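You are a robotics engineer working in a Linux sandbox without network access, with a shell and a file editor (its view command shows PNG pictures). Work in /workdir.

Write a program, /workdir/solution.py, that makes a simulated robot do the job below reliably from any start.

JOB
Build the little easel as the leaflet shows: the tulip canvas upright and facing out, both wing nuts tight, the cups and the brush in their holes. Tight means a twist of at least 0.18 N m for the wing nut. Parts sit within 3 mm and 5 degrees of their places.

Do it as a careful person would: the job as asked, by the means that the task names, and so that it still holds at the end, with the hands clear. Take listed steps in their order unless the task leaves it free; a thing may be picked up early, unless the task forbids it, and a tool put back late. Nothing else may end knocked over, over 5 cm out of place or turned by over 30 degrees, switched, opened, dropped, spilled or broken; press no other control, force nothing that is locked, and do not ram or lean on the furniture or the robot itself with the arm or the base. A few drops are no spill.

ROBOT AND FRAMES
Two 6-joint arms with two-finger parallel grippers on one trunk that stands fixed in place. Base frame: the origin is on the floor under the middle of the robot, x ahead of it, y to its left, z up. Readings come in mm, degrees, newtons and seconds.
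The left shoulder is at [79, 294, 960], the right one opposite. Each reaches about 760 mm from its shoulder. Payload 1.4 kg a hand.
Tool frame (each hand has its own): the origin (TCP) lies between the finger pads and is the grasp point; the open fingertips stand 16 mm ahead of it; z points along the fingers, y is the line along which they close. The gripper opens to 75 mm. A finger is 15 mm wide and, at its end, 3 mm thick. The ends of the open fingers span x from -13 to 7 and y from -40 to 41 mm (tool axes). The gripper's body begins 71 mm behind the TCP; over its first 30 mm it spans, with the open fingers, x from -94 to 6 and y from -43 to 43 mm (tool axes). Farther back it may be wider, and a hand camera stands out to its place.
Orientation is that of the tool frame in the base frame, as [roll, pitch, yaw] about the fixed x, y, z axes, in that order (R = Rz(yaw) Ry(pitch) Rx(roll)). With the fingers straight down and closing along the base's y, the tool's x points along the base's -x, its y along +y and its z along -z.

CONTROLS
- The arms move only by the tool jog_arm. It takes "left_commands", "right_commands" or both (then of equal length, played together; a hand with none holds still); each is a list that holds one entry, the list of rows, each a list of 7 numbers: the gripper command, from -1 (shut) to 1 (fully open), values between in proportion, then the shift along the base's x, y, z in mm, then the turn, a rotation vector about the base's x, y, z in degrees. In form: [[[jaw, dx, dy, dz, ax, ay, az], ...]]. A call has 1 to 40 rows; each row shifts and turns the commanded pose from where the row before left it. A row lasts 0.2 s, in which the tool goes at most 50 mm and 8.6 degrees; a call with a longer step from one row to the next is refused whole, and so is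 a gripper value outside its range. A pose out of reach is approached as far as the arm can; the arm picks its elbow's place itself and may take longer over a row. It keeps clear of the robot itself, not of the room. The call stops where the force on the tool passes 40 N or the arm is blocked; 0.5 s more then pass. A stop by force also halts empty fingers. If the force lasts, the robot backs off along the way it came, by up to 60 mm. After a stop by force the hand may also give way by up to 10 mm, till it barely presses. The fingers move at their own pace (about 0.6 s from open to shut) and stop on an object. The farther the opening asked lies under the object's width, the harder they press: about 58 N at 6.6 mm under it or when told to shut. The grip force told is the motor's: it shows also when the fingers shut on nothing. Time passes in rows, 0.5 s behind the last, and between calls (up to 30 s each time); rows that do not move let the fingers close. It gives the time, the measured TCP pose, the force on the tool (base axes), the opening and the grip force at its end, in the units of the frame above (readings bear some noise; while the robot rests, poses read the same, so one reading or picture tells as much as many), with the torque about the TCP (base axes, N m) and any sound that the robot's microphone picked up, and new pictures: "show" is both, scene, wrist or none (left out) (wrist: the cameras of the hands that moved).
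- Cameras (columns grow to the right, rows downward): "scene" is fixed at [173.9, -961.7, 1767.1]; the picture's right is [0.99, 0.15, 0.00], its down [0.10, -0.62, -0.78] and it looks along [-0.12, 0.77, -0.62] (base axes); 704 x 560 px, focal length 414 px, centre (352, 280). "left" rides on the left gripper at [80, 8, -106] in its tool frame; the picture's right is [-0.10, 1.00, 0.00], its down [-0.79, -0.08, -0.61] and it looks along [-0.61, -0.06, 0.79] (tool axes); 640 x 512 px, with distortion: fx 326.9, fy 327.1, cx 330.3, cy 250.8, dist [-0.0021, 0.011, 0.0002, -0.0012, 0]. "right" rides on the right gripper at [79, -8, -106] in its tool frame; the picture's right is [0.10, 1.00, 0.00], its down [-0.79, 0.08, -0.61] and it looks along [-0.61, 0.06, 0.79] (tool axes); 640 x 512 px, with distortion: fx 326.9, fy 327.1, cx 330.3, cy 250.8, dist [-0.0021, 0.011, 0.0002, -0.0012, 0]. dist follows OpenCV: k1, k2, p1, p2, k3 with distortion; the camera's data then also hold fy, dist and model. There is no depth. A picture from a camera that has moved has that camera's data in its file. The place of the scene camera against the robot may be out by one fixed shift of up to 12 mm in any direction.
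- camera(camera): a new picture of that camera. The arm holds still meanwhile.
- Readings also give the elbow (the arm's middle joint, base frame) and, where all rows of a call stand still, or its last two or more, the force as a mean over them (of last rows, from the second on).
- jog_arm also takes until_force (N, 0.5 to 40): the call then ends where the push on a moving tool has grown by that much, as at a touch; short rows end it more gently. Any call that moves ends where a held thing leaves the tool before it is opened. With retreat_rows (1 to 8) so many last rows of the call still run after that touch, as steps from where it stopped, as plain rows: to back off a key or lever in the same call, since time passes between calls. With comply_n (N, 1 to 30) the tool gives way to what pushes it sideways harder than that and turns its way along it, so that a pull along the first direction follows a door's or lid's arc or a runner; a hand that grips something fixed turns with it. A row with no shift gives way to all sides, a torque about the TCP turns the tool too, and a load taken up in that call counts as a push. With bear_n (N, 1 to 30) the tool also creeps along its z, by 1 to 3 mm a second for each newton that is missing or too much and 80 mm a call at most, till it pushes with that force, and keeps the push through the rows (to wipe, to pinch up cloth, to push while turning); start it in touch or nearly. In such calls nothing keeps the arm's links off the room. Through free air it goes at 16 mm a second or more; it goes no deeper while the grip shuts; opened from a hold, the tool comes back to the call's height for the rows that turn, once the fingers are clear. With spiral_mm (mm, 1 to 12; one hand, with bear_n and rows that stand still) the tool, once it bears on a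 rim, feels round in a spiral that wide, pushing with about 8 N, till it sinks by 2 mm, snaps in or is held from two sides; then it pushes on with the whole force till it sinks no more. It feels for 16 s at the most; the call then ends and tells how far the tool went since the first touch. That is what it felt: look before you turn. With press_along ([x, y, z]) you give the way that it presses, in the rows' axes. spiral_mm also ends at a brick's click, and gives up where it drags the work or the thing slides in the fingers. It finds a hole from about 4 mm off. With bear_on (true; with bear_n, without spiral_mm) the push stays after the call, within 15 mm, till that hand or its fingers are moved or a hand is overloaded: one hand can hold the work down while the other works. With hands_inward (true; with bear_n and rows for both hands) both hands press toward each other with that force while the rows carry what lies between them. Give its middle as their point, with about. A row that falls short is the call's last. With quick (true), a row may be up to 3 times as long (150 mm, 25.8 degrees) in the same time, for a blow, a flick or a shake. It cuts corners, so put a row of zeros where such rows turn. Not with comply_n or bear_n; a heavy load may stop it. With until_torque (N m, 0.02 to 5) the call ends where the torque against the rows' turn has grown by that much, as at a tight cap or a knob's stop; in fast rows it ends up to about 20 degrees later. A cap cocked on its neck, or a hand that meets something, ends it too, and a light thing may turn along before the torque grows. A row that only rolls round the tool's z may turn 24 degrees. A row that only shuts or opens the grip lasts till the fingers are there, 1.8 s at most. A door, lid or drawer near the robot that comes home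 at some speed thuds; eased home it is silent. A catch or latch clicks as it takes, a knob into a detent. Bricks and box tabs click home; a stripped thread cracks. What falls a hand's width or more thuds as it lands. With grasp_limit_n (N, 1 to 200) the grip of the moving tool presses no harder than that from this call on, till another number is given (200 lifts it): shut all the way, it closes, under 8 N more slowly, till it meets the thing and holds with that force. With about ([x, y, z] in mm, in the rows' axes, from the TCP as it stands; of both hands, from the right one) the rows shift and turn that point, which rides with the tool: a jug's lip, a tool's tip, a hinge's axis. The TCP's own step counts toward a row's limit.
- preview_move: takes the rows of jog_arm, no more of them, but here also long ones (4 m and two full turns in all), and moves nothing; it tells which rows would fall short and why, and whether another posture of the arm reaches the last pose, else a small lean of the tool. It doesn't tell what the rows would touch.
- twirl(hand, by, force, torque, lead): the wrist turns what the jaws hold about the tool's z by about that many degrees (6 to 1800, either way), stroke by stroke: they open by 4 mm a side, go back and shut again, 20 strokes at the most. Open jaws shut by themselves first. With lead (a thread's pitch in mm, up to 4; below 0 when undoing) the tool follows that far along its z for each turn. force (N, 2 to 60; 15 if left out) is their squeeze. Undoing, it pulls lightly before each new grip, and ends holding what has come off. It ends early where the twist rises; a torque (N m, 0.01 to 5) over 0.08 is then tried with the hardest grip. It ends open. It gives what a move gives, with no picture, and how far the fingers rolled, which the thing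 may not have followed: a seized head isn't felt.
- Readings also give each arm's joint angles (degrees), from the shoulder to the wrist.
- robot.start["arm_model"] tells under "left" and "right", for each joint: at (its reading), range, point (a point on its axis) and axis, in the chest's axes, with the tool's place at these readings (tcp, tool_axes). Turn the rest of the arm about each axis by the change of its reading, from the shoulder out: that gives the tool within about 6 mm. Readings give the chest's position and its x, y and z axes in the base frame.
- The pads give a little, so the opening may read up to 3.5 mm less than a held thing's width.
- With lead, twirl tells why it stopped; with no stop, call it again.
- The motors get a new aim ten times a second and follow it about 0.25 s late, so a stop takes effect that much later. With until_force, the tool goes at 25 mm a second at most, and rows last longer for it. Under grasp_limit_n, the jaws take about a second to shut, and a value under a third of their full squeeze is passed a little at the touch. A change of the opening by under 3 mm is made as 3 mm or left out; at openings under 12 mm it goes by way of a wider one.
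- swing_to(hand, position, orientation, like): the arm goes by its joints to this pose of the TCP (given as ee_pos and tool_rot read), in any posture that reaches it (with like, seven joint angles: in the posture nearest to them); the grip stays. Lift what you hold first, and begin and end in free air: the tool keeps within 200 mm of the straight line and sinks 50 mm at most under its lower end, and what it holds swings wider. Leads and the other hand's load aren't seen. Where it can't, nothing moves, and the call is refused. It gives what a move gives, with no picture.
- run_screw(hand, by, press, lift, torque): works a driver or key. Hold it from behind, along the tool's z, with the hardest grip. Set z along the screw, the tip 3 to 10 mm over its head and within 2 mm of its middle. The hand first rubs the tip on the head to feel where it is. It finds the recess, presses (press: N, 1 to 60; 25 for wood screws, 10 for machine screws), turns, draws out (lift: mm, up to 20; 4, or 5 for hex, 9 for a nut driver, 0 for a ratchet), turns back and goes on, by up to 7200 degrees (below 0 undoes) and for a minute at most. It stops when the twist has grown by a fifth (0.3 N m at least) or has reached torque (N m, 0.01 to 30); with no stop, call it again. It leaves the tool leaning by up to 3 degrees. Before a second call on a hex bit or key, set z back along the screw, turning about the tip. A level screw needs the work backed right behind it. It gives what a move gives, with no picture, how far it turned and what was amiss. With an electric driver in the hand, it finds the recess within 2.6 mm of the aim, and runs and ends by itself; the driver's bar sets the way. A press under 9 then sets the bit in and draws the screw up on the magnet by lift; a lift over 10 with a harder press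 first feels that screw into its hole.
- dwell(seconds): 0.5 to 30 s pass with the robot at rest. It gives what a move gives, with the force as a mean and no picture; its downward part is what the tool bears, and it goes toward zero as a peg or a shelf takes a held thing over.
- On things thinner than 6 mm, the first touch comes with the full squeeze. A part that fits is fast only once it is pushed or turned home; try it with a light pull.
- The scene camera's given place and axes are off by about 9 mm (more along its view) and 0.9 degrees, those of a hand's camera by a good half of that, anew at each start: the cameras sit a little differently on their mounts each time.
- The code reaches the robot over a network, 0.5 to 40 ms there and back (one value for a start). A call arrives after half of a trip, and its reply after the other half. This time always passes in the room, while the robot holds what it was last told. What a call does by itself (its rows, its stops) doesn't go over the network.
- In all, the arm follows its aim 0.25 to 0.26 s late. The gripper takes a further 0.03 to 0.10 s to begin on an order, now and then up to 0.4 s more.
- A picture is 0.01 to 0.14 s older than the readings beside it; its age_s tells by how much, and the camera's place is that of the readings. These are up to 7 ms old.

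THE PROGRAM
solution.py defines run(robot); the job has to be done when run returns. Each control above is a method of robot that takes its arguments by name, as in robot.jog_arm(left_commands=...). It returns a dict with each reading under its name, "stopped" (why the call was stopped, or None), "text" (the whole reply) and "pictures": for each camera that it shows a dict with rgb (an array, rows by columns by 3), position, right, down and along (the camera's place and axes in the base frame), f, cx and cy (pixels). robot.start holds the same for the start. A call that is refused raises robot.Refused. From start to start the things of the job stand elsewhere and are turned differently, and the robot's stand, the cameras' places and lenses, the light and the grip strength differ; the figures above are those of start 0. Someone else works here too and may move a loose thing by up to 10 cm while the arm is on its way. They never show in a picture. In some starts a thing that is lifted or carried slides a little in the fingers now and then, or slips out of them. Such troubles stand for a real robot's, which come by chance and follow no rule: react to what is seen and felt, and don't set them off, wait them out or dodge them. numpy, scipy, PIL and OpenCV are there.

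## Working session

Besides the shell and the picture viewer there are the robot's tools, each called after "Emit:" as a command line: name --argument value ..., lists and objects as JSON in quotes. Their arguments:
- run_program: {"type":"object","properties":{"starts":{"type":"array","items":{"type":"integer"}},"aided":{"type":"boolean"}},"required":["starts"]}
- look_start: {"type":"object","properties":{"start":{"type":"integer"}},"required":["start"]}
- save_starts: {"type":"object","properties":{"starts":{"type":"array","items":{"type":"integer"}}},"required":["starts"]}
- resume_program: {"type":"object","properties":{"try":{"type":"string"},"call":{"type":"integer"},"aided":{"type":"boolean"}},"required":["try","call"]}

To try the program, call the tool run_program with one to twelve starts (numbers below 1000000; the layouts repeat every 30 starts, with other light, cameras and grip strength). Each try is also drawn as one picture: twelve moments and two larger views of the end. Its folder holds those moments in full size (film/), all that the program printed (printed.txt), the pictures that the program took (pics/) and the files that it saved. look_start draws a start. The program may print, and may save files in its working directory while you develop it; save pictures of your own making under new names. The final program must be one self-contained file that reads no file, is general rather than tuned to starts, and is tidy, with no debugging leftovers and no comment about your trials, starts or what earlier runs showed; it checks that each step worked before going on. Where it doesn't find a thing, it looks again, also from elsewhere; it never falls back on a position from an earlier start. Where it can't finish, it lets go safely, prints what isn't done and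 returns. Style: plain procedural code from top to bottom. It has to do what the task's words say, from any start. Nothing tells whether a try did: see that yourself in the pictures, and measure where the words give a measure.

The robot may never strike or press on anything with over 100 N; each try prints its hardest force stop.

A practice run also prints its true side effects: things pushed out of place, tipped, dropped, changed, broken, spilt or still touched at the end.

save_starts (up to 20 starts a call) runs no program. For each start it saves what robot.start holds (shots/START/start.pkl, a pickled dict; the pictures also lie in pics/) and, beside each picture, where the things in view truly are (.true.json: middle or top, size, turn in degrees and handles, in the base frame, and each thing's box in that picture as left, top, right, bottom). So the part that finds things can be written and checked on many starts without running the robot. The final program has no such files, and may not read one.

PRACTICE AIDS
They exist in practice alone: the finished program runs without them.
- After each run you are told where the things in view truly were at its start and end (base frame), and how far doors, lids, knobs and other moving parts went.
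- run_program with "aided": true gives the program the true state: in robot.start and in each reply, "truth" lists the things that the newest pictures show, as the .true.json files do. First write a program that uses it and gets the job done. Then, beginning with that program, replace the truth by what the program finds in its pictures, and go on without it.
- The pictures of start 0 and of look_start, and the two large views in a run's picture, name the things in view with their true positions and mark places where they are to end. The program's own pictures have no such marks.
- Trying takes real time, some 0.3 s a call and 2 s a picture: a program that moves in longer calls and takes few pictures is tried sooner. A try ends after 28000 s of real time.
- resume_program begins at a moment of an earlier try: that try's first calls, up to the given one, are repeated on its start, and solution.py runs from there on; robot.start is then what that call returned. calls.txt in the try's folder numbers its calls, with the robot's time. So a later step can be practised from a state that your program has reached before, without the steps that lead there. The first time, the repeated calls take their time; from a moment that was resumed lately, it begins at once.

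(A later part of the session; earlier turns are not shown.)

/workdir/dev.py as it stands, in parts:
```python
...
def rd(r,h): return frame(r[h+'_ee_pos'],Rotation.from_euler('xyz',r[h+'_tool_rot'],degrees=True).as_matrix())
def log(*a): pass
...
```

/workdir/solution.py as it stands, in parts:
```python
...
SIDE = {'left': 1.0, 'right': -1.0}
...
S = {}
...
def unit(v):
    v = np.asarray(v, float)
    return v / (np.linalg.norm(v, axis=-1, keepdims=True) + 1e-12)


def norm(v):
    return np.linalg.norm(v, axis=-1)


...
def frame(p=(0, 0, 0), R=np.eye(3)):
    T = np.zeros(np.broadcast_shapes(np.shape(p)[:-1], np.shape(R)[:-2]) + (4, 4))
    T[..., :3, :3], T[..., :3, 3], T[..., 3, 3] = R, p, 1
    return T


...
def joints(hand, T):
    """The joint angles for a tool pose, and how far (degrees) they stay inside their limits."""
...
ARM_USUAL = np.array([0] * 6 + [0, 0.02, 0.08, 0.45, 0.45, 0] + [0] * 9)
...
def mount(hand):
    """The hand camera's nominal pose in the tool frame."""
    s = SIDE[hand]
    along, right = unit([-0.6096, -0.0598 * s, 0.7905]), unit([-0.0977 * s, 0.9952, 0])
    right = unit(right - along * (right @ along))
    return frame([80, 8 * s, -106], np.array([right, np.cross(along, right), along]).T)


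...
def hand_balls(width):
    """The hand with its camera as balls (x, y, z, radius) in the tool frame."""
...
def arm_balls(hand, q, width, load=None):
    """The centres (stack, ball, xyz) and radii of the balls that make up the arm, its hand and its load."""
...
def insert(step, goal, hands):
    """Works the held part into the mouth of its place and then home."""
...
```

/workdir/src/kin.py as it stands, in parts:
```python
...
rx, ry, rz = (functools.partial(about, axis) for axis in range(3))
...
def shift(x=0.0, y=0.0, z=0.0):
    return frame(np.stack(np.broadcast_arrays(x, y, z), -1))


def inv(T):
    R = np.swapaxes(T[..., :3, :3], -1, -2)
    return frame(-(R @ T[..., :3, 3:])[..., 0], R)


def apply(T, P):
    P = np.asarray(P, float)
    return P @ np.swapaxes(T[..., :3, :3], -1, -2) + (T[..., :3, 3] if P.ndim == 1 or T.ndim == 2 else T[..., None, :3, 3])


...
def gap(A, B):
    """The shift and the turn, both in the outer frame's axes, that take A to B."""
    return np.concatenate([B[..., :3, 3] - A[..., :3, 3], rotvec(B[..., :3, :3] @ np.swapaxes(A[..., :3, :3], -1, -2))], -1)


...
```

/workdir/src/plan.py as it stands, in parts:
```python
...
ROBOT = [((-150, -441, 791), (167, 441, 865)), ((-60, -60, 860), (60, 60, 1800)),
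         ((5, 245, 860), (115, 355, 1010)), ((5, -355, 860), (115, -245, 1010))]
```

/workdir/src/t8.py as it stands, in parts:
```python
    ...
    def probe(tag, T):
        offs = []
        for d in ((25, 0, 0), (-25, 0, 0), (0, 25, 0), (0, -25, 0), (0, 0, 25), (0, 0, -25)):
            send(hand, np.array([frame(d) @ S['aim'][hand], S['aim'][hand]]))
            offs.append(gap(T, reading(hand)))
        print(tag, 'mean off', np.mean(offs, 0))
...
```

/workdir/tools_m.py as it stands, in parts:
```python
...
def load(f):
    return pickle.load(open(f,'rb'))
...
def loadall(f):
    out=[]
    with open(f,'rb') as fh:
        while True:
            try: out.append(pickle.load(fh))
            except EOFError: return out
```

```bash
cd /workdir && cp tmp/solution_043.py solution.py && cat > tmp/body2.py <<'E'
import sys; sys.path.insert(0,'/workdir')
from dev import *
import re,pickle
S.update(errors={h:ARM_USUAL*0 for h in SIDE}, mount={h:mount(h) for h in SIDE})
data=[]
none=0;other=0
for o in pickle.load(open('runs/044_start0/probe.pk','rb')):
    if o is None: continue
    T,t=o
    m=re.search(r"row (\d+): the arm would meet the robot's body; short by ([\d.]+) mm and ([\d.]+)",t)
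    if not m:
        if 'fall short' in t: other+=1
        else: none+=1; data.append((T[-1],None,T))
        continue
    k=int(m.group(1))-4
    if k<1: other+=1; print('early',k,t[:150]) if other<4 else 0; continue
    way=unit(T[1,:3,3]-T[0,:3,3]); B=frame(-way*float(m.group(2)))@T[k]
    data.append((B,float(m.group(3)),T))
print(len(data),none,other)
pickle.dump(data,open('tmp/bound.pk','wb'))
hb=hand_balls(75); n=len(hb)
names=['finger%d'%z for z in hb[:,2]]
res={}
for B,deg,T in data:
    q=joints('left',B)[0]; cen,rad=arm_balls('left',q,75)
    low,high=np.array((-150,-436,795.)),np.array((163,436,860.))
    out=np.abs(cen-(low+high)/2)-(high-low)/2
    dist=norm(np.maximum(out,0))+np.minimum(out.max(-1),0)-rad
    i=dist.argmin(); nm=('hand %s'%hb[i][[0,2,3]] if i<n else 'cam' if i==n else 'link%d'%(i-n))
    res.setdefault((nm,deg is None),[]).append(dist.min())
for k in sorted(res): print(k,len(res[k]),np.percentile(res[k],[0,10,50,90,100]).round(1))
E
python tmp/body2.py | cut -c1-200
```

```text
early 0 left hand would fall short: row 4, 5, 6, 7, 8, 9, 10, 11, 12, 13, 14, 15, 16, 17, 18, 19, 20, 21, 22, 23, 24, 25, 26, 27, 28, 29, 30, 31, 32, 33, 34, 
early 0 left hand would fall short: row 4, 5, 6, 7, 8, 9, 10, 11, 12, 13, 14, 15, 16, 17, 18, 19, 20, 21, 22, 23, 24, 25, 26, 27, 28, 29, 30, 31, 32, 33, 34, 
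early 0 left hand would fall short: row 4, 5, 6, 7, 8, 9, 10, 11, 12, 13, 14, 15, 16, 17, 18, 19, 20, 21, 22, 23, 24, 25, 26, 27, 28, 29, 30, 31, 32, 33, 34, 
681 26 19
('cam', False) 113 [-7.7 -6.1  3.9  6.3 15.8]
('cam', True) 17 [-18.4  -8.1  -3.9  -2.2  -1.6]
('hand [  1.8 -10.    3.8]', False) 20 [0.5 1.2 2.3 3.3 3.6]
('hand [  1.8 -10.    3.8]', True) 1 [-11.9 -11.9 -11.9 -11.9 -11.9]
('hand [  50. -122.   13.]', False) 3 [1.1 1.2 1.6 3.2 3.5]
('hand [  50. -122.   13.]', True) 1 [-1.9 -1.9 -1.9 -1.9 -1.9]
('hand [ -0.4 -22.    6. ]', False) 14 [0.1 0.5 2.7 3.5 4. ]
('hand [ -3.4 -35.    9. ]', False) 21 [-0.6 -0.2  2.5  4.8 36. ]
('hand [ -46. -160.   42.]', True) 1 [-15.9 -15.9 -15.9 -15.9 -15.9]
('hand [ -48. -125.   40.]', False) 2 [-3.9 -3.4 -1.6  0.2  0.7]
('hand [ -5.9 -48.   11.5]', False) 49 [ 0.1  1.7  4.1  6.5 15.4]
('hand [ -7.4 -66.   13. ]', False) 60 [-1.4  0.3  3.   6.3 17.8]
('hand [ 4.1 14.5  1.5]', False) 116 [-0.8  0.7  2.5  3.3 35.2]
('hand [ 4.1 14.5  1.5]', True) 4 [-12.8 -11.7  -7.8  -3.2  -1.8]
('hand [-10.   8.   2.]', False) 12 [-0.3  0.6  1.5  2.   3.3]
('hand [-17.    0.    2.8]', False) 17 [-1.1 -0.3  0.7  2.5 34.9]
('hand [-22.2 -35.    9. ]', False) 1 [-0. -0. -0. -0. -0.]
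('hand [-25.  -10.    3.8]', False) 13 [-1.3 -0.7  1.2  2.   3.6]
('hand [-25.  -10.    3.8]', True) 1 [-0.2 -0.2 -0.2 -0.2 -0.2]
('hand [-29.45 -48.    11.5 ]', False) 3 [-3.4 -3.  -1.6  0.4  1. ]
('hand [-3.5 14.5  1.5]', False) 42 [-0.6  0.2  1.8  2.9 37.3]
('hand [-33. -22.   6.]', False) 13 [-0.8 -0.4  0.9  4.4 13.7]
('hand [-41. -35.   9.]', False) 12 [-0.3 -0.2  0.9  1.8  2. ]
('hand [-53.  -48.   11.5]', False) 19 [-0.6  0.1  2.5  6.4  7.1]
('hand [-55.8 -66.   13. ]', False) 1 [0.8 0.8 0.8 0.8 0.8]
('hand [-76. -82.  21.]', False) 13 [-5.8 -3.5  1.1  3.3  4.1]
('hand [-76. -82.  21.]', True) 1 [-0.2 -0.2 -0.2 -0.2 -0.2]
('hand [-80. -66.  13.]', False) 84 [ 0.2  1.7  4.5  6.8 19.1]
('hand [2.8 0.  2.8]', False) 12 [0.7 1.2 2.2 3.2 3.7]
('hand [3.6 8.  2. ]', False) 15 [1.6 1.6 2.3 3.2 8.6]
```

```bash
cd /workdir && cat > tmp/body3.py <<'E'
import sys; sys.path.insert(0,'/workdir')
from dev import *
import re,pickle
S.update(errors={h:ARM_USUAL*0 for h in SIDE}, mount={h:mount(h) for h in SIDE})
hb=hand_balls(75); n=len(hb)
cases=[(B,'b') for B,deg,T in pickle.load(open('tmp/bound.pk','rb')) if deg is not None]
for o in pickle.load(open('runs/044_start0/probe.pk','rb')):
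    m=re.search(r"row (\d+): the arm would meet the robot's body; short by ([\d.]+) mm and ([\d.]+)",o[1])
    if m and int(m.group(1))<5: cases.append((o[0][0],'early %s %s'%(m.group(1),m.group(2))))
    elif not m and 'short' in o[1]: print(re.sub(r'(\d+, )+','',o[1])[:140])
for B,tag in cases:
    q=joints('left',B)[0]; cen,rad=arm_balls('left',q,75)
    per=[]
    for low,high in [((-150,-436,795),(163,436,860))]+ROBOT[1:3]:
        low,high=np.array(low,float),np.array(high,float)
        out=np.abs(cen-(low+high)/2)-(high-low)/2
        dist=norm(np.maximum(out,0))+np.minimum(out.max(-1),0)-rad
        per.append((float(round(dist.min(),1)),int(dist.argmin())-len(rad)))
    if per[0][0]>7.5: print(tag,q.round(0),B[:3,3].round(0),per)
E
python tmp/body3.py | cut -c1-170 | head -70
```

```text
b [  24.  -12.  144.   65.  108. -106.] [222. 329. 887.] [(37.3, -72), (170.2, -5), (11.0, -30)]
b [ 56.  33. 110.  54.  95.  17.] [205.  94. 803.] [(7.6, -32), (91.9, -4), (117.3, -8)]
b [ 19. -13. 154.  41. 135.  51.] [208. 349. 850.] [(15.8, -8), (148.6, -5), (-18.2, -8)]
b [  8. -54. 158.  51. 104. -23.] [187. 341. 887.] [(8.6, -64), (176.4, -5), (-25.0, -9)]
b [ 38. -18. 142.  41.  74.  -5.] [188. 147. 886.] [(19.7, -70), (106.3, -32), (-0.5, -8)]
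b [ 75.  11. 130.  31. 130. -73.] [267.  63. 892.] [(7.8, -30), (-21.6, -5), (155.8, -24)]
b [-44. -32. 163.  53.  52. 101.] [226. 270. 888.] [(12.6, -30), (109.7, -4), (-21.9, -12)]
b [ 13.  -8. 141.  58. 115.  34.] [188. 317. 873.] [(17.4, -69), (180.3, -8), (-16.1, -8)]
b [ -3.  -7. 140.  56. 117.  32.] [188. 363. 875.] [(18.6, -69), (191.3, -4), (0.1, -8)]
b [ 17.  -2. 140.  45.  89.   8.] [211. 245. 844.] [(35.2, -70), (188.3, -3), (4.4, -8)]
b [ 15. -40. 164.  27. 126.  39.] [239. 330. 861.] [(9.9, -8), (147.3, -5), (-8.5, -8)]
b [-25. -12. 156.  26.  68.  21.] [232. 296. 829.] [(11.3, -23), (177.2, -4), (1.4, -8)]
b [ 10. -29. 145.  53. 105. -14.] [206. 329. 900.] [(30.4, -70), (193.0, -5), (-22.7, -8)]
b [ 21.   2. 139.  49. 110.   5.] [218. 298. 851.] [(36.0, -38), (182.7, -4), (12.3, -8)]
b [  23.   19.  139.   39.   63. -105.] [224. 189. 771.] [(7.7, -30), (154.2, -30), (73.6, -28)]
b [ 65.  -9. 137.  79. 105. -93.] [184. 237. 915.] [(34.9, -61), (37.1, -5), (-5.5, -36)]
b [ 74. -16. 154.  44. 123. -80.] [220. 201. 881.] [(13.7, -48), (35.8, -6), (19.0, -28)]
b [ 79. -13. 155.  41. 125. -91.] [218. 175. 878.] [(10.4, -29), (16.6, -6), (24.8, -28)]
b [ 83.  -6. 146.  62. 120. -73.] [192. 206. 895.] [(19.1, -29), (0.8, -6), (11.2, -36)]
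b [-27.  11. 145.  35.  63.   3.] [217. 292. 811.] [(17.8, -23), (230.9, -4), (5.0, -8)]
b [ 64.  19. 138. -35. 115.  20.] [301. -60. 847.] [(8.0, -8), (43.3, -5), (129.9, -1)]
b [ 13.  -5. 149.  36.  91. -13.] [205. 280. 820.] [(15.4, -32), (192.8, -4), (1.8, -8)]
b [ 37. -41. 152.  62. 127.  98.] [205. 273. 898.] [(19.5, -69), (105.7, -8), (7.3, -23)]
b [-71. -54. 162.  61.  34. -89.] [199. 355. 896.] [(15.2, -8), (8.3, -4), (-33.5, -13)]
b [ 73. -48. 168.   2. 130.  10.] [219. 120. 919.] [(15.2, -8), (65.7, -6), (12.7, -5)]
b [  9.   2. 148.  31.  57.   8.] [199. 181. 833.] [(27.8, -69), (156.1, -70), (-4.7, -8)]
early 4 53.0 [ -6. -32. 162.  26.  67.  10.] [226. 246. 851.] [(34.1, -23), (179.7, -4), (-29.5, -8)]
early 4 55.0 [-28. -34. 161.  27.  64.   1.] [238. 310. 859.] [(33.8, -31), (131.6, -4), (-25.8, -8)]
early 4 40.0 [-45. -42. 161.  69.  51.  96.] [205. 249. 914.] [(33.9, -30), (81.8, -4), (-41.6, -12)]
early 4 10.0 [ 59. -37. 150.  65. 111. -75.] [198. 263. 914.] [(34.9, -72), (92.7, -5), (-16.5, -28)]
early 4 29.0 [ 34. -41. 148.  47.  81. -15.] [189. 197. 910.] [(34.3, -70), (124.0, -28), (-13.3, -8)]
early 4 8.0 [-16. -63. 156.  64.  49. -63.] [181. 254. 912.] [(33.6, -70), (151.1, -4), (-18.3, -9)]
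early 4 19.0 [ 49. -38. 159.  63. 126. -73.] [209. 330. 912.] [(34.5, -62), (96.1, -5), (-23.3, -12)]
early 4 33.0 [ 23. -33. 158.  26. 111.  20.] [250. 269. 861.] [(34.5, -8), (149.9, -5), (-15.3, -8)]
early 3 8.0 [ 20. -56. 160.  48. 122.  27.] [199. 327. 888.] [(34.4, -69), (142.7, -5), (-49.6, -8)]
early 4 59.0 [  3. -30. 154.  40. 127.  20.] [207. 382. 880.] [(35.0, -69), (182.7, -5), (-28.3, -8)]
early 3 13.0 [ -2. -54. 162.  38.  84. -15.] [215. 299. 871.] [(34.4, -44), (194.5, -3), (-31.9, -8)]
early 3 15.0 [-24. -74. 163.  43.  60. -24.] [227. 301. 914.] [(35.0, -8), (123.0, -4), (-26.3, -8)]
early 4 32.0 [-61. -59. 153.  70.  68.  63.] [186. 324. 925.] [(34.2, -71), (13.0, -4), (-27.9, -17)]
early 4 13.0 [  1. -41. 152.  62.  69.  88.] [178. 198. 914.] [(33.6, -71), (120.3, -8), (-3.4, -25)]
early 4 26.0 [ 20. -23. 152.  41. 113.  31.] [213. 289. 857.] [(34.0, -49), (161.2, -5), (-16.1, -8)]
early 4 14.0 [  2.  -6. 146.  40. 111.  22.] [218. 340. 840.] [(34.8, -49), (192.3, -4), (2.1, -8)]
early 4 14.0 [ -19.  -33.  143.   79.   63. -116.] [176. 299. 913.] [(34.7, -70), (151.4, -4), (-9.3, -30)]
early 4 36.0 [ 67. -38. 159.  32. 138.  25.] [221. 200. 896.] [(34.4, -8), (65.7, -6), (-19.6, -8)]
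early 4 25.0 [ 44. -58. 153.  68. 130.  98.] [196. 269. 922.] [(34.7, -69), (103.7, -8), (-7.0, -23)]
```

```bash
cd /workdir && cat > tmp/track.py <<'E'
# python tmp/track.py DIR regex [from] [to] [thr]: true pose in the base frame, when it changes
import sys; sys.path.insert(0,'/workdir')
from dev import *
import re
d='runs/'+sys.argv[1]; a=int(sys.argv[3]) if len(sys.argv)>3 else 0; b=int(sys.argv[4]) if len(sys.argv)>4 else 1e9; thr=float(sys.argv[5]) if len(sys.argv)>5 else 1.5
last={}; W=None; n=0
for v in loadall(d+'/views.pk'):
    tr=v.get('truth') or []
    for t in tr:
        if t['name']=='easel base': W=shift(*t['centre'])@shift(z=13)@rz(t['yaw'])
    if not a<=v['n']<=b or W is None: continue
    for t in tr:
        if re.search(sys.argv[2],t['name']):
            p=np.array([*t['centre'],t['yaw']]) if t['name']=='easel base' else np.array([*apply(inv(W),t['centre']),t['tilt']])
            L=last.setdefault(t['name'],[])
            if not any(np.abs(p-o).max()<thr for o in L[-(1 if t['name'] in('easel base','tulip canvas','canvas ledge','canvas clamp','red paintbrush','easel crossbar') else 3):]):
                L.append(p); n+=1
                if n<60: print(v['n'],t['name'],p.round(1))
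E
python tmp/track.py 043_start98 "tulip|easel base" 440 2000 2; for s in 102 119 91 118 107; do echo $s; python - <<E
import re
L=[l for l in open('runs/043_start$s/log.txt') if 'TRUTH' in l]
print(*[l[:110] for l in L if re.search('brush|tulip',l)][-2:],sep='',end='')
E
done
```

```text
445 easel base [384. -51. 753. -79.]
445 tulip canvas [-2.  15.7 88.   0. ]
450 tulip canvas [ 1.1 16.1 87.   1. ]
1421 easel base [384. -51. 755. -79.]
1421 tulip canvas [ 2.2 22.  88.   3. ]
1430 easel base [386. -50. 760. -80.]
1430 tulip canvas [ 1.4 31.2 87.   7. ]
1444 easel base [385. -50. 753. -80.]
1444 tulip canvas [ 1.6 14.9 87.   1. ]
1463 tulip canvas [ 2.1 17.9 88.   0. ]
1481 tulip canvas [ 1.5 20.  89.   1. ]
1553 tulip canvas [ 2. 23. 89.  2.]
1562 easel base [387. -50. 757. -80.]
1562 tulip canvas [ 1.3 30.2 89.   7. ]
1583 easel base [395. -52. 753. -76.]
1583 tulip canvas [ 2.2 12.9 87.   3. ]
1605 tulip canvas [ 2.9 15.8 88.   1. ]
1716 easel base [396. -54. 753. -74.]
1880 easel base [438. -85. 753. -81.]
1880 tulip canvas [28.7 14.7 87.   1. ]
102
[357]   TRUTH tulip canvas [-1.28 15.98 87.  ] yaw 1.0 tilt 0 [808.0, 898.0]
[1061]   TRUTH red paintbrush [102.84 -47.21  45.  ] yaw 47.0 tilt 0 [746.0, 876.0]
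119
[519]   TRUTH tulip canvas [ 0.95 14.11 87.  ] yaw 1.0 tilt 1 [808.0, 898.0]
[1165]   TRUTH red paintbrush [102.4  -47.32  45.  ] yaw 17.0 tilt 1 [746.0, 876.0]
91
[397]   TRUTH tulip canvas [ 0.35 15.29 87.  ] yaw 0.0 tilt 1 [808.0, 898.0]
[1001]   TRUTH red paintbrush [102.87 -47.86  45.  ] yaw 44.0 tilt 0 [746.0, 876.0]
118
[389]   TRUTH tulip canvas [-0.85 15.21 87.  ] yaw 0.0 tilt 1 [808.0, 898.0]
[1040]   TRUTH red paintbrush [103.36 -49.33  45.  ] yaw -15.0 tilt 0 [746.0, 876.0]
107
[584]   TRUTH tulip canvas [-0.76 17.07 88.  ] yaw 0.0 tilt 1 [808.0, 899.0]
[1205]   TRUTH red paintbrush [103.14 -48.23  45.  ] yaw 105.0 tilt 0 [746.0, 876.0]
```

```bash
cd /workdir && awk -F'[][]' '$2>=1405 && $2<=1482' runs/043_start98/log.txt | grep -vE "TRUTH|locate|fit (base|mate)" | cut -c1-170 | head -48; grep -h "leans" runs/043_start{102,119,91,118,107,98}/log.txt | awk '{print}' | python -c "
import sys,re
for l in sys.stdin:
    a=re.findall(r'\[([^\]]*)\]',l); f=[float(x) for x in a[2].split()]; o=[int(x) for x in a[3].split(',')]
    if min(f[k] for k in o)<2.5: print(l.strip()[:110])"
```

```text
[1405] === FIT cup 2 right 1.67
[1408]   fit cup 2 n 160 sup 0.85 [ 1.39 -0.34 -0.47  0.03 -0.29 -0.02]
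[1411]   settle [ 0.57 -2.18  1.55] [-0.24 -0.21 -0.04]
[1412]   settle [-0.29  0.57 -0.31]
[1413] gripped cup 2 32.0 15.0 [-0.09  0.38 -0.71]
[1414] lifted [-1.29  2.29 -4.44  0.25  0.62 -0.06]
[1416] watch 25 [0.71 0.81] [303.19 129.98 877.86]
[1418] slid in the hand 0.49 0.84 [ 0.54 -0.02 -1.34  0.28 -6.15 -0.21]
[1418]   fit held cup 2 n 109 sup 0.85 [ 0.03  0.06 -0.05  0.15 -0.01 -0.11]
[1418]   fit cup 2 n 88 sup 0.83 [-2.74 -2.63 -0.41  0.03  0.65 -0.  ]
[1418] line_up [-2.19 -0.29 -1.41 -0.68 -0.01  0.31 -1.05 -0.07  0.33 -0.15  0.34 -0.  ] [0.36 0.29 0.27 0.47 0.42 0.82]
[1418] leans [49.08 38.63 42.83 53.47] [-18.21   1.91   2.08 -17.08] [2, 1]
[1420]   settle [ 4.78  1.07 10.68] [ 7.94  2.44 10.96]
[1422]   fit held cup 2 n 111 sup 0.77 [-0.45 -0.03  0.86 -0.04  0.04  0.02]
[1422]   fit cup 2 n 83 sup 0.75 [-2.69 -3.02 -0.16  0.04  0.69 -0.01]
[1422] line_up [-3.65 -1.03 -2.13 -1.12 -1.16  0.29 -0.31 -0.03 -0.1   0.04  0.32  0.  ] [0.34 0.26 0.28 0.35 0.4  0.44]
[1425]   settle [ 9.9  -3.54  4.57] [ 9.02 -4.33  4.38] [ 8.13 -4.33  4.41]
[1426] entered? 0 18.0 [26.98 10.53 19.07]
[1429]   settle [21.64 11.27 13.41] [19.57 10.78 12.55]
[1431]   fit held cup 2 n 111 sup 0.76 [-0.53 -0.    0.85  0.05  0.31 -0.03]
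[1431] TROUBLE the easel is not where it was 
[1437]   settle [12.59 -3.9   4.91] [11.74 -3.06  2.28]
[1444] === FIT cup 2 right 1.67
[1446]   fit cup 2 n 160 sup 0.84 [14.94 -5.04  0.29 -0.15  0.08  0.01]
[1450]   settle [12.13 -2.33  4.1 ] [10.88 -1.37  2.3 ] [ 8.   -0.46  3.05]
[1453]   settle [ 4.48 -0.48  3.74] [ 2.48 -0.49  1.75] [ 1.12 -0.6   0.83]
[1454] gripped cup 2 32.0 10.4 [ 1.42 -0.71  1.05]
[1455] lifted [-1.2  -0.12 -4.51  0.1   0.32  0.09]
[1458] watch 25 [0.7  0.81] [277.46 121.82 881.34]
[1460]   fit held cup 2 n 113 sup 0.84 [ 0.1   0.   -0.89  0.06 -1.   -0.04]
[1460]   fit cup 2 n 85 sup 0.8 [-2.66 -2.26  0.12  0.01  0.5  -0.  ]
[1460] line_up [-3.19  0.54 -1.28 -0.58 -0.04  0.36 -0.48 -0.06  0.73 -0.07 -0.75  0.  ] [0.35 0.28 0.26 0.35 0.4  0.44]
[1460] leans [44.34 34.35 38.48 48.64] [-13.15   5.75   3.99 -13.23] [1, 2]
[1462]   settle [16.11  1.55 12.52] [16.76  2.58 11.54]
[1464]   fit held cup 2 n 113 sup 0.81 [-0.07  0.09 -0.48 -0.23 -1.08  0.18]
[1464]   fit cup 2 n 81 sup 0.88 [-2.9  -3.84 -0.53  0.02  0.2   0.02]
[1464] line_up [-2.86 -0.85 -0.24 -0.82 -0.3   0.21 -0.25  0.22  0.6   0.27 -0.96 -0.  ] [0.33 0.24 0.25 0.34 0.39 0.44]
[1467]   settle [ 0.27 -0.79 -4.35] [-2.63 -1.94 -6.11] [-1.48 -2.54 -4.91]
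[1468] entered? 0 -3.05 [-1.27 -1.27 -2.12]
[1471]   settle [-2.25 -1.61 -5.54] [-2.7  -1.58 -3.31]
[1473] slid in the hand 0.65 0.82 [-0.11 -0.01 -0.58 -0.39 -5.01  0.31]
[1473]   fit held cup 2 n 113 sup 0.8 [ 0.   -0.13  0.03 -0.3  -0.13  0.23]
[1473]   fit cup 2 n 79 sup 0.75 [-1.36  0.6  -0.26 -0.31 -0.26 -0.01]
[1473] line_up [-1.82 -1.35 -2.97 -0.74  0.    0.17 -1.09  0.13  0.29  0.24 -0.09  0.  ] [0.35 0.3  0.29 0.47 0.42 0.83]
[1476]   settle [6.45 3.87 6.76] [2.83 1.16 3.59] [1.95 0.65 1.51]
[1477] entered? 1 -0.61 [-4.93 -5.01  0.43]
[1480]   settle [-5.58 -5.09 -3.67] [-5.46 -5.21 -3.96]
[1482]   fit held cup 2 n 112 sup 0.78 [-0.07  0.08 -0.43 -0.19 -0.13  0.13]
[478] leans [14.95 28.64 18.45  2.62] [3.38 2.7  2.7  2.25] [0, 1, 2, 3]
[546] leans [29.36 44.1  36.89 19.11] [2.51 1.47 1.64 1.08] [0, 2, 1, 3]
[577] leans [ 5.91  9.3  11.37 11.66] [1.5  1.58 1.58 1.49] [1, 2, 3, 0]
[759] leans [11.72 14.23 12.41  3.1 ] [2.47 1.35 1.54 0.94] [0, 2, 1, 3]
[619] leans [ 3.3  19.4  11.05 -7.55] [2.38 3.34 3.2  2.86] [1, 2, 0]
[658] leans [13.9  31.49 25.43  5.26] [2.14 2.87 2.86 2.34] [1, 2, 0, 3]
[695] leans [35.15 47.34 53.5  41.6 ] [1.64 0.31 0.38 0.97] [0, 3, 2, 1]
[894] leans [35.32 54.67 47.99 26.28] [2.12 2.11 1.47 1.47] [0, 1, 3, 2]
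[506] leans [29.82 42.56 37.14 23.71] [2.13 2.26 2.41 2.28] [2, 3, 1, 0]
[535] leans [43.17 58.35 48.32 31.28] [ 0.82 -0.01 -0.96  0.37] [0, 3, 1, 2]
[730] leans [38.06 50.9  44.64 31.51] [1.65 2.68 1.7  2.57] [1, 3, 2, 0]
[533] leans [32.03 43.13 49.   37.67] [2.12 1.91 2.32 2.01] [2, 0, 3, 1]
[713] leans [33.56 45.46 52.97 41.6 ] [2.97 2.55 3.15 2.38] [2, 0, 1, 3]
[894] leans [41.31 34.68 29.4  36.34] [-9.81  0.32 13.15 -9.88] [2, 1]
[992] leans [51.81 41.67 40.84 46.38] [-0.24 20.12 20.29  5.55] [1, 2, 3, 0]
[330] leans [34.09 37.56] [ 1.   10.47] [1, 0]
[658] leans [16.69 32.74 29.51 13.27] [1.95 2.99 2.78 2.79] [1, 3, 2, 0]
[689] leans [ 7.96 16.72 14.51  7.78] [1.36 2.17 1.96 1.77] [1, 2, 3, 0]
[721] leans [38.57 53.5  49.4  33.98] [1.04 0.77 0.11 0.04] [0, 1, 2, 3]
[914] leans [ 8.94 25.71 24.76  7.89] [0.65 1.71 1.43 1.61] [1, 3, 2, 0]
[618] leans [35.07 52.27 45.65 25.6 ] [2.45 2.41 1.6  1.69] [0, 1, 3, 2]
[804] leans [40.41 55.   50.91 35.97] [3.08 3.36 2.36 2.77] [0, 1, 3, 2]
[1418] leans [49.08 38.63 42.83 53.47] [-18.21   1.91   2.08 -17.08] [2, 1]
[1726] leans [47.71 36.75 40.51 51.67] [-4.27  4.69  2.38 -4.26] [1, 2]
```

```bash
cd /workdir && cat > tmp/aims.py <<'E'
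import sys; sys.path.insert(0,'/workdir')
from dev import *
for c in loadall('runs/'+sys.argv[1]+'/calls.pk'):
    if int(sys.argv[2])<=c['n']<=int(sys.argv[3]):
        h=c['hand']; T=rd(c['now'],h); print(c['n'],h[0],c['rows'],T[:3,3].round(0),gap(c['aims'][-1],T).round(1),'open',c['now'][h+'_opening'],'F',np.round(c['now'][h+'_force']),(c['now']['stopped'] or '')[:30])
E
python tmp/aims.py 043_start98 1406 1456; python tmp/near.py 043_start98 1422,1431 2>&1 | tail -8; cat tmp/near.py | head -30
```

```text
1406 l 13 [251. 483. 998.] [ 0.4  0.1 -2.9 -0.2  0.2 -0.1] open 75.1 F [-0. -1. -1.] 
1407 r 14 [ 446. -428.  832.] [-0.4 -1.6  1.  -0.  -0.2 -0.5] open 75.1 F [-3.  4. -0.] 
1409 r 2 [ 448. -428.  813.] [-0.1 -1.4  0.6 -0.2 -0.3 -0.2] open 49.0 F [-0. -0.  1.] 
1410 r 2 [ 448. -429.  793.] [ 0.6 -2.2  1.6 -0.2 -0.3 -0.1] open 49.0 F [ 0. -0.  0.] 
1411 r 1 [ 448. -427.  791.] [ 0.  -1.3  0.8 -0.3 -0.4 -0. ] open 49.0 F [-4.  2.  1.] 
1412 r 1 [ 448. -426.  785.] [ 0.1 -0.5  0.5 -0.2 -0.  -0. ] open 49.0 F [-1.  1.  0.] 
1413 r 2 [ 448. -426.  784.] [ 0.3 -0.7  0.1 -0.1  0.  -0.1] open 32.0 F [-1. -1.  0.] 
1414 r 6 [ 447. -424.  826.] [-1.5  1.4 -4.3  0.2  0.6 -0.1] open 32.0 F [ 0. -1. -2.] 
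1415 r 38 [314.  -8. 839.] [ 0.1  0.9 -0.1 -0.1  0.1  0. ] open 32.0 F [ 0.  0. -0.] 
1416 l 19 [300. 126. 882.] [ 0.7  0.7 -0.6  0.3  0.2  0.3] open 75.1 F [-4.  1. -2.] 
1419 r 2 [321.  -6. 828.] [ 3.   0.5 10.2  0.1 -1.8 -0.6] open 32.0 F [-8. -7.  6.] 
1420 r 1 [324.  -5. 828.] [ 7.8  2.4 15.9  0.3 -3.  -1.2] open 32.0 F [-9. -6.  9.] 
1423 r 2 [326.  -8. 820.] [13.4 -1.8 15.1  0.5 -3.8 -3. ] open 32.0 F [-5. -5.  8.] 
1424 r 1 [325.  -9. 820.] [16.9 -3.8 16.8  0.1 -4.7 -3.8] open 32.0 F [-4. -4.  7.] 
1425 r 1 [324.  -9. 820.] [20.  -5.2 18.6 -0.1 -5.4 -4.6] open 32.0 F [-4. -2.  9.] 
1426 r 35 [343.   2. 831.] [ 45.7  11.5  40.5   3.4 -10.8  -3.5] open 32.0 F [-7. -4. 11.] 
1427 r 3 [348.   2. 834.] [22.  -4.5 18.6  0.3 -4.9 -3.3] open 32.0 F [-6. -4.  8.] 
1428 r 3 [338.   3. 832.] [35.7  6.2 28.8  1.9 -8.5 -3.1] open 32.0 F [-6. -6.  9.] 
1429 r 1 [336.   3. 832.] [42.3  9.7 33.1  2.5 -9.9 -3.1] open 32.0 F [-5. -4. 11.] 
1432 r 1 [338.   2. 832.] [34.1  2.9 27.4  1.3 -7.8 -3.5] open 32.0 F [-6. -5.  9.] 
1433 l 18 [ 252.  483. 1000.] [ 0.6 -0.4 -0.5 -0.2 -0.2 -0.3] open 75.1 F [ 0.  0. -1.] 
1434 r 40 [ 412. -345.  986.] [11.3 -2.7  2.3  0.9 -1.4 -0.6] open 32.0 F [-2.  1. -2.] 
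1435 r 11 [ 465. -430.  834.] [12.8 -4.   5.4  0.8 -0.9 -0.6] open 32.0 F [ 0. -0.  0.] 
1436 r 4 [ 464. -430.  794.] [12.2 -4.2  4.6  0.9 -1.  -0.7] open 32.0 F [-2.  1.  0.] 
1437 r 1 [ 464. -429.  791.] [11.2 -2.5  0.5  1.5 -0.6 -0.6] open 32.0 F [ 1. -1. -1.] 
1438 r 3 [ 462. -429.  788.] [12.  -2.   2.5  1.7 -0.8 -0.7] open 32.0 F [ 1. -0.  0.] 
1439 r 3 [ 461. -429.  786.] [10.9 -1.7  1.4  1.5 -0.7 -0.8] open 41.8 F [ 1. -1. -1.] 
1440 r 6 [ 470. -432.  832.] [10.7 -2.1 -1.4  1.4 -0.3 -0.5] open 41.8 F [-1.  0. -0.] 
1441 r 4 [ 481. -433.  862.] [10.8 -1.7 -0.2  1.4 -0.4 -0.5] open 41.8 F [-2.  2. -2.] 
1442 r 31 [ 263. -487. 1002.] [12.6 -1.5  1.3 -1.3 -0.8 -0. ] open 74.8 F [ 2. -2.  1.] 
1443 r 20 [ 471. -117. 1024.] [12.4 -3.9  3.7 -2.  -0.3 -0. ] open 74.8 F [ 2. -1.  2.] 
1445 r 19 [ 468. -416.  830.] [12.  -0.3  0.6 -1.3  0.  -0.5] open 74.8 F [ 5. -0. -2.] 
1447 r 2 [ 483. -423.  815.] [11.4 -1.7  3.3 -1.4 -0.3 -1. ] open 62.9 F [ 3. -0. -1.] 
1448 r 2 [ 484. -423.  794.] [12.2 -2.1  3.9 -1.4 -0.3 -0.9] open 51.0 F [-1. -0.  2.] 
1449 r 1 [ 482. -422.  792.] [12.4 -1.6  0.8 -1.5  0.3 -0.8] open 47.9 F [ 2. -0. -1.] 
1450 r 1 [ 479. -421.  793.] [12.1 -0.9  0.7 -1.7  0.4 -1. ] open 47.9 F [ 5. -0. -2.] 
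1451 r 1 [ 476. -421.  788.] [12.6 -1.3  2.9 -1.7 -0.  -0.8] open 47.9 F [-0.  0.  0.] 
1452 r 1 [ 474. -421.  786.] [12.8 -1.6  2.7 -1.9 -0.3 -0.8] open 47.9 F [ 3. -0. -0.] 
1453 r 1 [ 472. -422.  785.] [12.7 -2.   2.7 -1.6 -0.3 -0.7] open 47.9 F [ 1. -0.  1.] 
1454 r 2 [ 473. -422.  785.] [13.  -2.1  2.9 -1.8 -0.3 -0.7] open 32.0 F [-0.  0.  0.] 
1455 r 6 [ 470. -421.  825.] [10.1 -1.5 -1.4 -1.5  0.3 -0.6] open 32.0 F [-0.  1. -4.] 
1456 r 40 [321.  -5. 854.] [12.3 -1.2  4.8  0.  -1.7 -1.1] open 32.0 F [-1. -1.  1.] 
Traceback (most recent call last):
  File "/workdir/tmp/near.py", line 9, in <module>
    c=[c for c in loadall(d+'/calls.pk') if c['n']==n][0]; S['now']=c['now']; h=c['hand']
      ~~~~~~~~~~~~~~~~~~~~~~~~~~~~~~~~~~~~~~~~~~~~~~~~^^^
IndexError: list index out of range
# python tmp/near.py DIR n1,n2 : nearest things to the arm at those calls
exec(open('/workdir/sim.py').read().split("if __name__")[0])
from tools_m import loadall
d='runs/'+sys.argv[1]
import glob
for n in map(int,sys.argv[2].split(',')):
    k=max(k for k in [int(f.split('_')[-1][:-3]) for f in glob.glob(d+'/state_*.pk')] if k<=n)
    s,now,extra=pickle.load(open(d+'/state_%d.pk'%k,'rb')); S.clear(); S.update(s)
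    c=[c for c in loadall(d+'/calls.pk') if c['n']==n][0]; S['now']=c['now']; h=c['hand']
    C,R=arm_balls(h,angles(h)[None],opening(h)); out=[]
    things=dict(S['things']); boxes={n:boxes_of(t['model'],t['pose']) for n,t in things.items()}; boxes['robot']=scenery({}); boxes['other']=arm_boxes(OTHER[h],angles(OTHER[h]))
    for name,b in boxes.items():
        r=room(C[0][:,None],np.zeros(1),b,200)-R; i=r.argmin(); out.append((round(r[i],1),name,'ball',apply(inv(tool(h)),C[0][i]).round(0).tolist(),R[i],'at',C[0][i].round(0).tolist()))
    print(n,h,'tcp',tool(h)[:3,3].round(0),'base',S['things']['base']['pose'][:2,3].round(0),round(float(yaw_of(S['things']['base']['pose']))))
    for o in sorted(out)[:3]: print('   ',*o)
```

```bash
cd /workdir && awk -F'[][]' '$2>=44 && $2<=200' runs/043_start119/log.txt | grep -vE "TRUTH|fit (base|mate)|out of reach|anchored" | cut -c1-140 | head -64
```

```text
[44] base [482. 122.] -90.0 [(130, np.float32(0.98)), (133, np.float32(0.94)), (264, np.float32(0.95)), (242, np.float32(0.92)), (136, np.fl
[44] calibrate 12 [2.21 3.01] [ 0.2 -0.5 -0.2 -0.1 -0.1  0.3  0.   0.   0.1  0.5  0.7  0.   1.6  1.8  0.9 -0.1 -0.1 -0.7 -0.  -0.1  0. ] [ 0
[44] base [488.82 118.83] -90.26 [(130, np.float32(0.98)), (133, np.float32(0.95)), (264, np.float32(0.95)), (242, np.float32(0.92)), (136, 
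[44] calibrate 12 [2.21 3.01] [ 0.2 -0.5 -0.2 -0.1 -0.1  0.3  0.   0.   0.1  0.5  0.7  0.   1.6  1.8  0.9 -0.1 -0.1 -0.7 -0.  -0.1  0. ] [ 0
[44] base [488.83 118.83] -90.26 [(130, np.float32(0.98)), (133, np.float32(0.94)), (264, np.float32(0.95)), (242, np.float32(0.92)), (136, 
[44] calibrate 12 [2.21 3.01] [ 0.2 -0.5 -0.2 -0.1 -0.1  0.3  0.   0.   0.1  0.5  0.7  0.   1.6  1.8  0.9 -0.1 -0.1 -0.7 -0.  -0.1  0. ] [ 0
[44]   fit leaflet n 22 sup 0.51 [92.65  9.2   0.63 -0.02  0.21  3.37]
[44]   fit leaflet n 23 sup 1.0 [106.26   0.6    0.85  -0.     0.27  -2.37]
[44]   fit leaflet n 21 sup 0.95 [108.54   0.51   0.83  -0.     0.27   1.33]
[44]   fit leaflet n 20 sup 0.52 [ 0.36 -0.11  0.16 -0.01  0.05  0.42]
[44]   fit leaflet n 22 sup 1.0 [ 1.59 -0.02  0.72  0.03  0.23 -0.79]
[44]   fit leaflet n 21 sup 0.9 [ 1.92 -0.02  0.83 -0.05  0.27  1.27]
[44]   fit leaflet n 43 sup 0.72 [ 9.5  12.4  -1.1   0.22  0.28 -1.52]
[44]   fit leaflet n 86 sup 0.56 [ 10.78 -46.88  -2.08  -0.17   0.52  -1.83]
[44]   fit leaflet n 85 sup 0.81 [11.9  17.49 -1.76  0.06  0.43 -0.93]
[44]   fit leaflet n 43 sup 0.72 [-1.63  1.22 -1.41  0.25  0.31 -0.44]
[44]   fit leaflet n 64 sup 0.94 [ 0.82 -1.01 -2.18 -0.04  0.57 -0.58]
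[44]   fit leaflet n 84 sup 0.8 [ 0.09  6.31 -1.65  0.1   0.42  0.18]
[44]   fit leaflet n 22 sup 1.0 [107.32   0.48   0.87  -0.     0.28  -1.67]
[44]   fit leaflet n 34 sup 0.39 [86.32 -0.66  0.62 -0.02  0.2   5.43]
[44]   fit leaflet n 20 sup 0.95 [106.57   0.46   0.81  -0.     0.26   2.22]
[44]   fit leaflet n 22 sup 1.0 [ 1.7   0.    0.77  0.03  0.25 -0.83]
[44]   fit leaflet n 35 sup 0.35 [-1.48 -3.47 -0.09  0.1  -0.03  3.72]
[44]   fit leaflet n 20 sup 0.95 [ 1.78  0.    0.76 -0.05  0.25  1.16]
[44]   fit leaflet n 65 sup 0.93 [ 12.52 -32.06  -2.22  -0.06   0.56  -1.67]
[44]   fit leaflet n 43 sup 0.72 [  9.47 -29.51  -1.07   0.22   0.28  -1.51]
[44]   fit leaflet n 85 sup 0.81 [ 11.91 -24.47  -1.77   0.06   0.43  -0.94]
[44]   fit leaflet n 65 sup 0.93 [ 0.33 -3.11 -2.2  -0.05  0.56 -0.31]
[44]   fit leaflet n 43 sup 0.72 [-2.14 -0.75 -1.42  0.27  0.31 -0.11]
[44]   fit leaflet n 85 sup 0.81 [-0.33  4.16 -1.71  0.08  0.42  0.48]
[44]   fit leaflet n 11 sup 1.0 [93.33  4.37  0.7  -0.01  0.22  3.11]
[44]   fit leaflet n 22 sup 1.0 [105.47   0.65   0.85  -0.     0.27  -2.27]
[44]   fit leaflet n 21 sup 0.95 [108.8    0.53   0.83  -0.     0.27   0.99]
[44]   fit leaflet n 11 sup 1.0 [ 0.7   0.02  0.29  0.    0.1  -0.18]
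[44]   fit leaflet n 22 sup 1.0 [ 1.72 -0.01  0.78  0.04  0.25 -1.02]
[44]   fit leaflet n 21 sup 0.95 [ 2.14 -0.01  0.93 -0.03  0.3   0.89]
[44]   fit leaflet n 43 sup 0.72 [ 9.52 32.36 -1.11  0.22  0.28 -1.53]
[44]   fit leaflet n 100 sup 0.56 [  9.3  -70.34  -1.94  -0.23   0.51  -2.02]
[44]   fit leaflet n 85 sup 0.81 [11.9  37.47 -1.75  0.07  0.43 -0.92]
[44]   fit leaflet n 43 sup 0.74 [-1.21  8.41 -1.58  0.19  0.32 -0.47]
[44]   fit leaflet n 65 sup 0.9 [ 1.04  6.58 -2.2  -0.03  0.56 -0.48]
[44]   fit leaflet n 84 sup 0.8 [ 0.17 14.01 -1.56  0.13  0.42  0.37]
[44]   fit leaflet n 22 sup 1.0 [107.54   0.43   0.87   0.     0.28  -1.22]
[44]   fit leaflet n 38 sup 0.3 [79.95 -5.93  0.57 -0.01  0.19  7.74]
[44]   fit leaflet n 18 sup 0.94 [104.96   0.45   0.79  -0.     0.26   3.04]
[44]   fit leaflet n 22 sup 1.0 [ 1.78  0.01  0.81  0.04  0.26 -0.96]
[44]   fit leaflet n 44 sup 0.21 [-0.05  0.08  0.14 -0.01  0.04  0.23]
[44]   fit leaflet n 18 sup 0.94 [ 1.64  0.01  0.7  -0.05  0.23  1.27]
[44]   fit leaflet n 65 sup 0.93 [ 12.5  -54.04  -2.21  -0.05   0.56  -1.66]
[44]   fit leaflet n 43 sup 0.72 [  9.45 -51.45  -1.06   0.23   0.28  -1.5 ]
[44]   fit leaflet n 85 sup 0.81 [ 11.92 -46.45  -1.77   0.06   0.43  -0.95]
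[44]   fit leaflet n 65 sup 0.93 [ 0.34 -3.13 -2.2  -0.05  0.56 -0.31]
[44]   fit leaflet n 43 sup 0.72 [-2.14 -0.77 -1.42  0.27  0.31 -0.1 ]
[44]   fit leaflet n 85 sup 0.81 [-0.33  4.14 -1.71  0.08  0.42  0.48]
[44]   fit leaflet n 22 sup 1.0 [106.86   0.54   0.86  -0.     0.28  -1.73]
[44]   fit leaflet n 33 sup 0.41 [89.44 16.3   0.58 -0.03  0.19  4.22]
[44]   fit leaflet n 21 sup 0.9 [107.47   0.49   0.82  -0.     0.26   1.92]
[44]   fit leaflet n 22 sup 1.0 [ 1.68 -0.01  0.76  0.03  0.24 -0.79]
[44]   fit leaflet n 37 sup 0.31 [ 0.7   1.09  0.21 -0.02  0.07 -0.49]
[44]   fit leaflet n 21 sup 0.95 [ 1.83 -0.01  0.79 -0.05  0.25  1.24]
[44]   fit leaflet n 65 sup 0.93 [ 12.52 -12.08  -2.22  -0.06   0.56  -1.66]
[44]   fit leaflet n 43 sup 0.72 [ 9.48 -9.55 -1.08  0.22  0.28 -1.52]
[44]   fit leaflet n 85 sup 0.81 [11.9  -4.49 -1.76  0.06  0.43 -0.94]
[44]   fit leaflet n 65 sup 0.93 [ 0.34 -3.1  -2.2  -0.05  0.56 -0.31]
```

```bash
cd /workdir && cat > win.sh <<'E'
#!/bin/bash
# ./win.sh DIR a b [drop] [max]
awk -F'[][]' -v a=$2 -v b=$3 '$2>=a && $2<=b' runs/$1/log.txt | grep -vE "TRUTH|fit (base|mate|leaflet)|out of reach|anchored|calibrate|${4:-zzzz}" | cut -c1-135 | head -${5:-40}
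E
chmod +x win.sh; ./win.sh 043_start119 45 200 "locate" 56
```

```text
[46]   fit nut 1 n 183 sup 0.71 [ 2.46 -1.87  0.19 -0.04  0.02 -0.1 ]
[49]   settle [ 1.51 -0.73  1.46] [ 0.42 -0.25  0.06]
[50]   settle [0.   0.12 0.38]
[51] gripped nut 1 12.6 57.4 [ 0.01 -0.2   0.39]
[52] lifted [-1.51  0.9  -3.34  0.01  0.37 -0.03]
[55]   settle [ 1.38 -0.15  2.27] [1.51 0.86 1.49]
[58] slide plan 4.13 [488.83 118.83 435.99 104.82 400.    60.  ] [] [('left', 31, np.float64(2.4))]
[64]   settle [ 0.12 -0.17  4.63] [ 0.22 -0.29  4.43] [ 0.12 -0.39  4.33]
[67]   settle [ 0.72 -0.32  9.83] [ 0.62 -0.82  9.53] [ 0.62 -0.72  9.33]
[68] gripped base 0.0 38.6 [ 7.87 -2.69  9.44]
[69] TROUBLE the fingers missed the base 
[73] slide plan 5.17 [459.73 184.79 429.05 122.69 400.    60.  ] [] [('left', 31, np.float64(2.7))]
[79]   settle [1.46 0.05 2.13] [ 0.67 -0.36  0.93]
[81]   settle [ 0.59 -0.07  1.53] [-0.01  0.53 -0.07]
[82] gripped base 59.6 55.0 [-1.75  0.36  0.41]
[87]   settle [11.2  11.57  8.82] [10.84 10.46  8.8 ] [10.64 10.16  8.6 ] [10.03  9.94  8.3 ]
[89] slid [10.13 11.73 10.47  1.91 -1.86  1.6 ]
[92] easel moved [-11.02  -5.01   0.69]
[94]   fit study n 290 sup 0.94 [ 2.93  3.21  0.41 -0.21  0.44  0.18]
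[96]   fit study n 201 sup 0.99 [-2.2  -2.91  1.24 -0.64  0.4  -0.23]
[98]   fit study n 233 sup 0.92 [-0.64  1.67  2.66 -0.14  0.31 -0.04]
[101]   fit study n 288 sup 0.96 [-0.7   2.83  0.4   0.33  0.72  0.09]
[103]   fit study n 220 sup 0.97 [-0.3   1.36  2.57  0.6   0.4   0.11]
[106]   fit study n 259 sup 0.97 [ 0.5  -3.81 -1.03  0.22  0.42 -0.24]
[106] === MOVE nut 2 right 11.67 -16 [ 504.82 -426.4 ]
[107] stopped off [13.85  3.16 30.01 -1.07  2.51  1.59]
[108] TROUBLE the right arm was stopped on its way 
[110] === MOVE nut 2 right 13.03 -25 [ 515.42 -410.95]
[112] stopped off [17.4  -5.49 28.29  3.06  0.56  8.79]
[113] TROUBLE the right arm was stopped on its way 
[115] === MOVE nut 2 right 13.63 -8 [ 519.94 -399.13]
[117] stopped off [14.2  -5.01 23.67 -1.65  1.48 -4.37]
[118] TROUBLE the right arm was stopped on its way 
[119] === MOVE nut 2 right 15.16 -16 [ 516.44 -417.86]
[121]   fit nut 2 n 175 sup 0.68 [ 5.49  0.51 -0.75 -0.01  0.05 -0.73]
[125]   settle [5.11 0.17 4.35] [6.58 0.49 6.23] [7.45 2.05 8.2 ]
[128]   settle [ 7.45  1.96 14.  ] [11.2   1.97 17.55] [12.46  2.53 22.65]
[129] gripped nut 2 0.0 43.8 [12.46  2.53 22.55]
[130] TROUBLE the fingers missed the nut 2 
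[133]   fit nut 2 n 223 sup 0.79 [ 0.84 -1.33 -0.9   0.02  0.02  0.68]
[133]   fit nut 2 n 223 sup 0.79 [ 0.01 -0.   -0.92  0.02  0.02  0.01]
[133]   fit nut 2 n 224 sup 0.78 [-0.02  1.11 -0.93  0.01  0.02  8.25]
[133]   fit nut 2 n 223 sup 0.79 [-0.    0.01 -0.92  0.02  0.02  0.19]
[133]   fit nut 2 n 222 sup 0.8 [-0.04  1.12 -0.9   0.02  0.02  8.25]
[133]   fit nut 2 n 222 sup 0.8 [ 0.    0.   -0.89  0.03  0.02  0.19]
[133]   fit nut 2 n 154 sup 0.42 [ 3.19 -0.76 -0.25 -0.01 -0.19 -0.  ]
[133]   fit nut 2 n 154 sup 0.42 [ 0.   -0.04 -0.27 -0.01 -0.19  0.01]
[133]   fit nut 2 n 154 sup 0.42 [ 3.17 -0.73 -0.25 -0.   -0.18 -0.04]
[133]   fit nut 2 n 154 sup 0.42 [ 0.01 -0.01 -0.26 -0.01 -0.18  0.02]
[133]   fit nut 2 n 112 sup 0.0 [ 0.  0.  0.  0. -0.  0.]
[133]   fit nut 2 n 38 sup 0.0 [ 0.02 -0.18  0.    0.    0.   -0.  ]
[133]   fit nut 2 n 112 sup 0.0 [0. 0. 0. 0. 0. 0.]
[133]   fit nut 2 n 111 sup 0.0 [ 0.  0.  0.  0.  0. -0.]
[133]   fit nut 2 n 73 sup 0.18 [ 7.81 -5.57  0.35 -0.   -0.    2.03]
[133]   fit nut 2 n 111 sup 0.21 [-1.54 -8.01  0.28  0.   -0.    1.36]
[133]   fit nut 2 n 132 sup 0.08 [ 1.09 -7.21  0.21  0.01 -0.    2.64]
```

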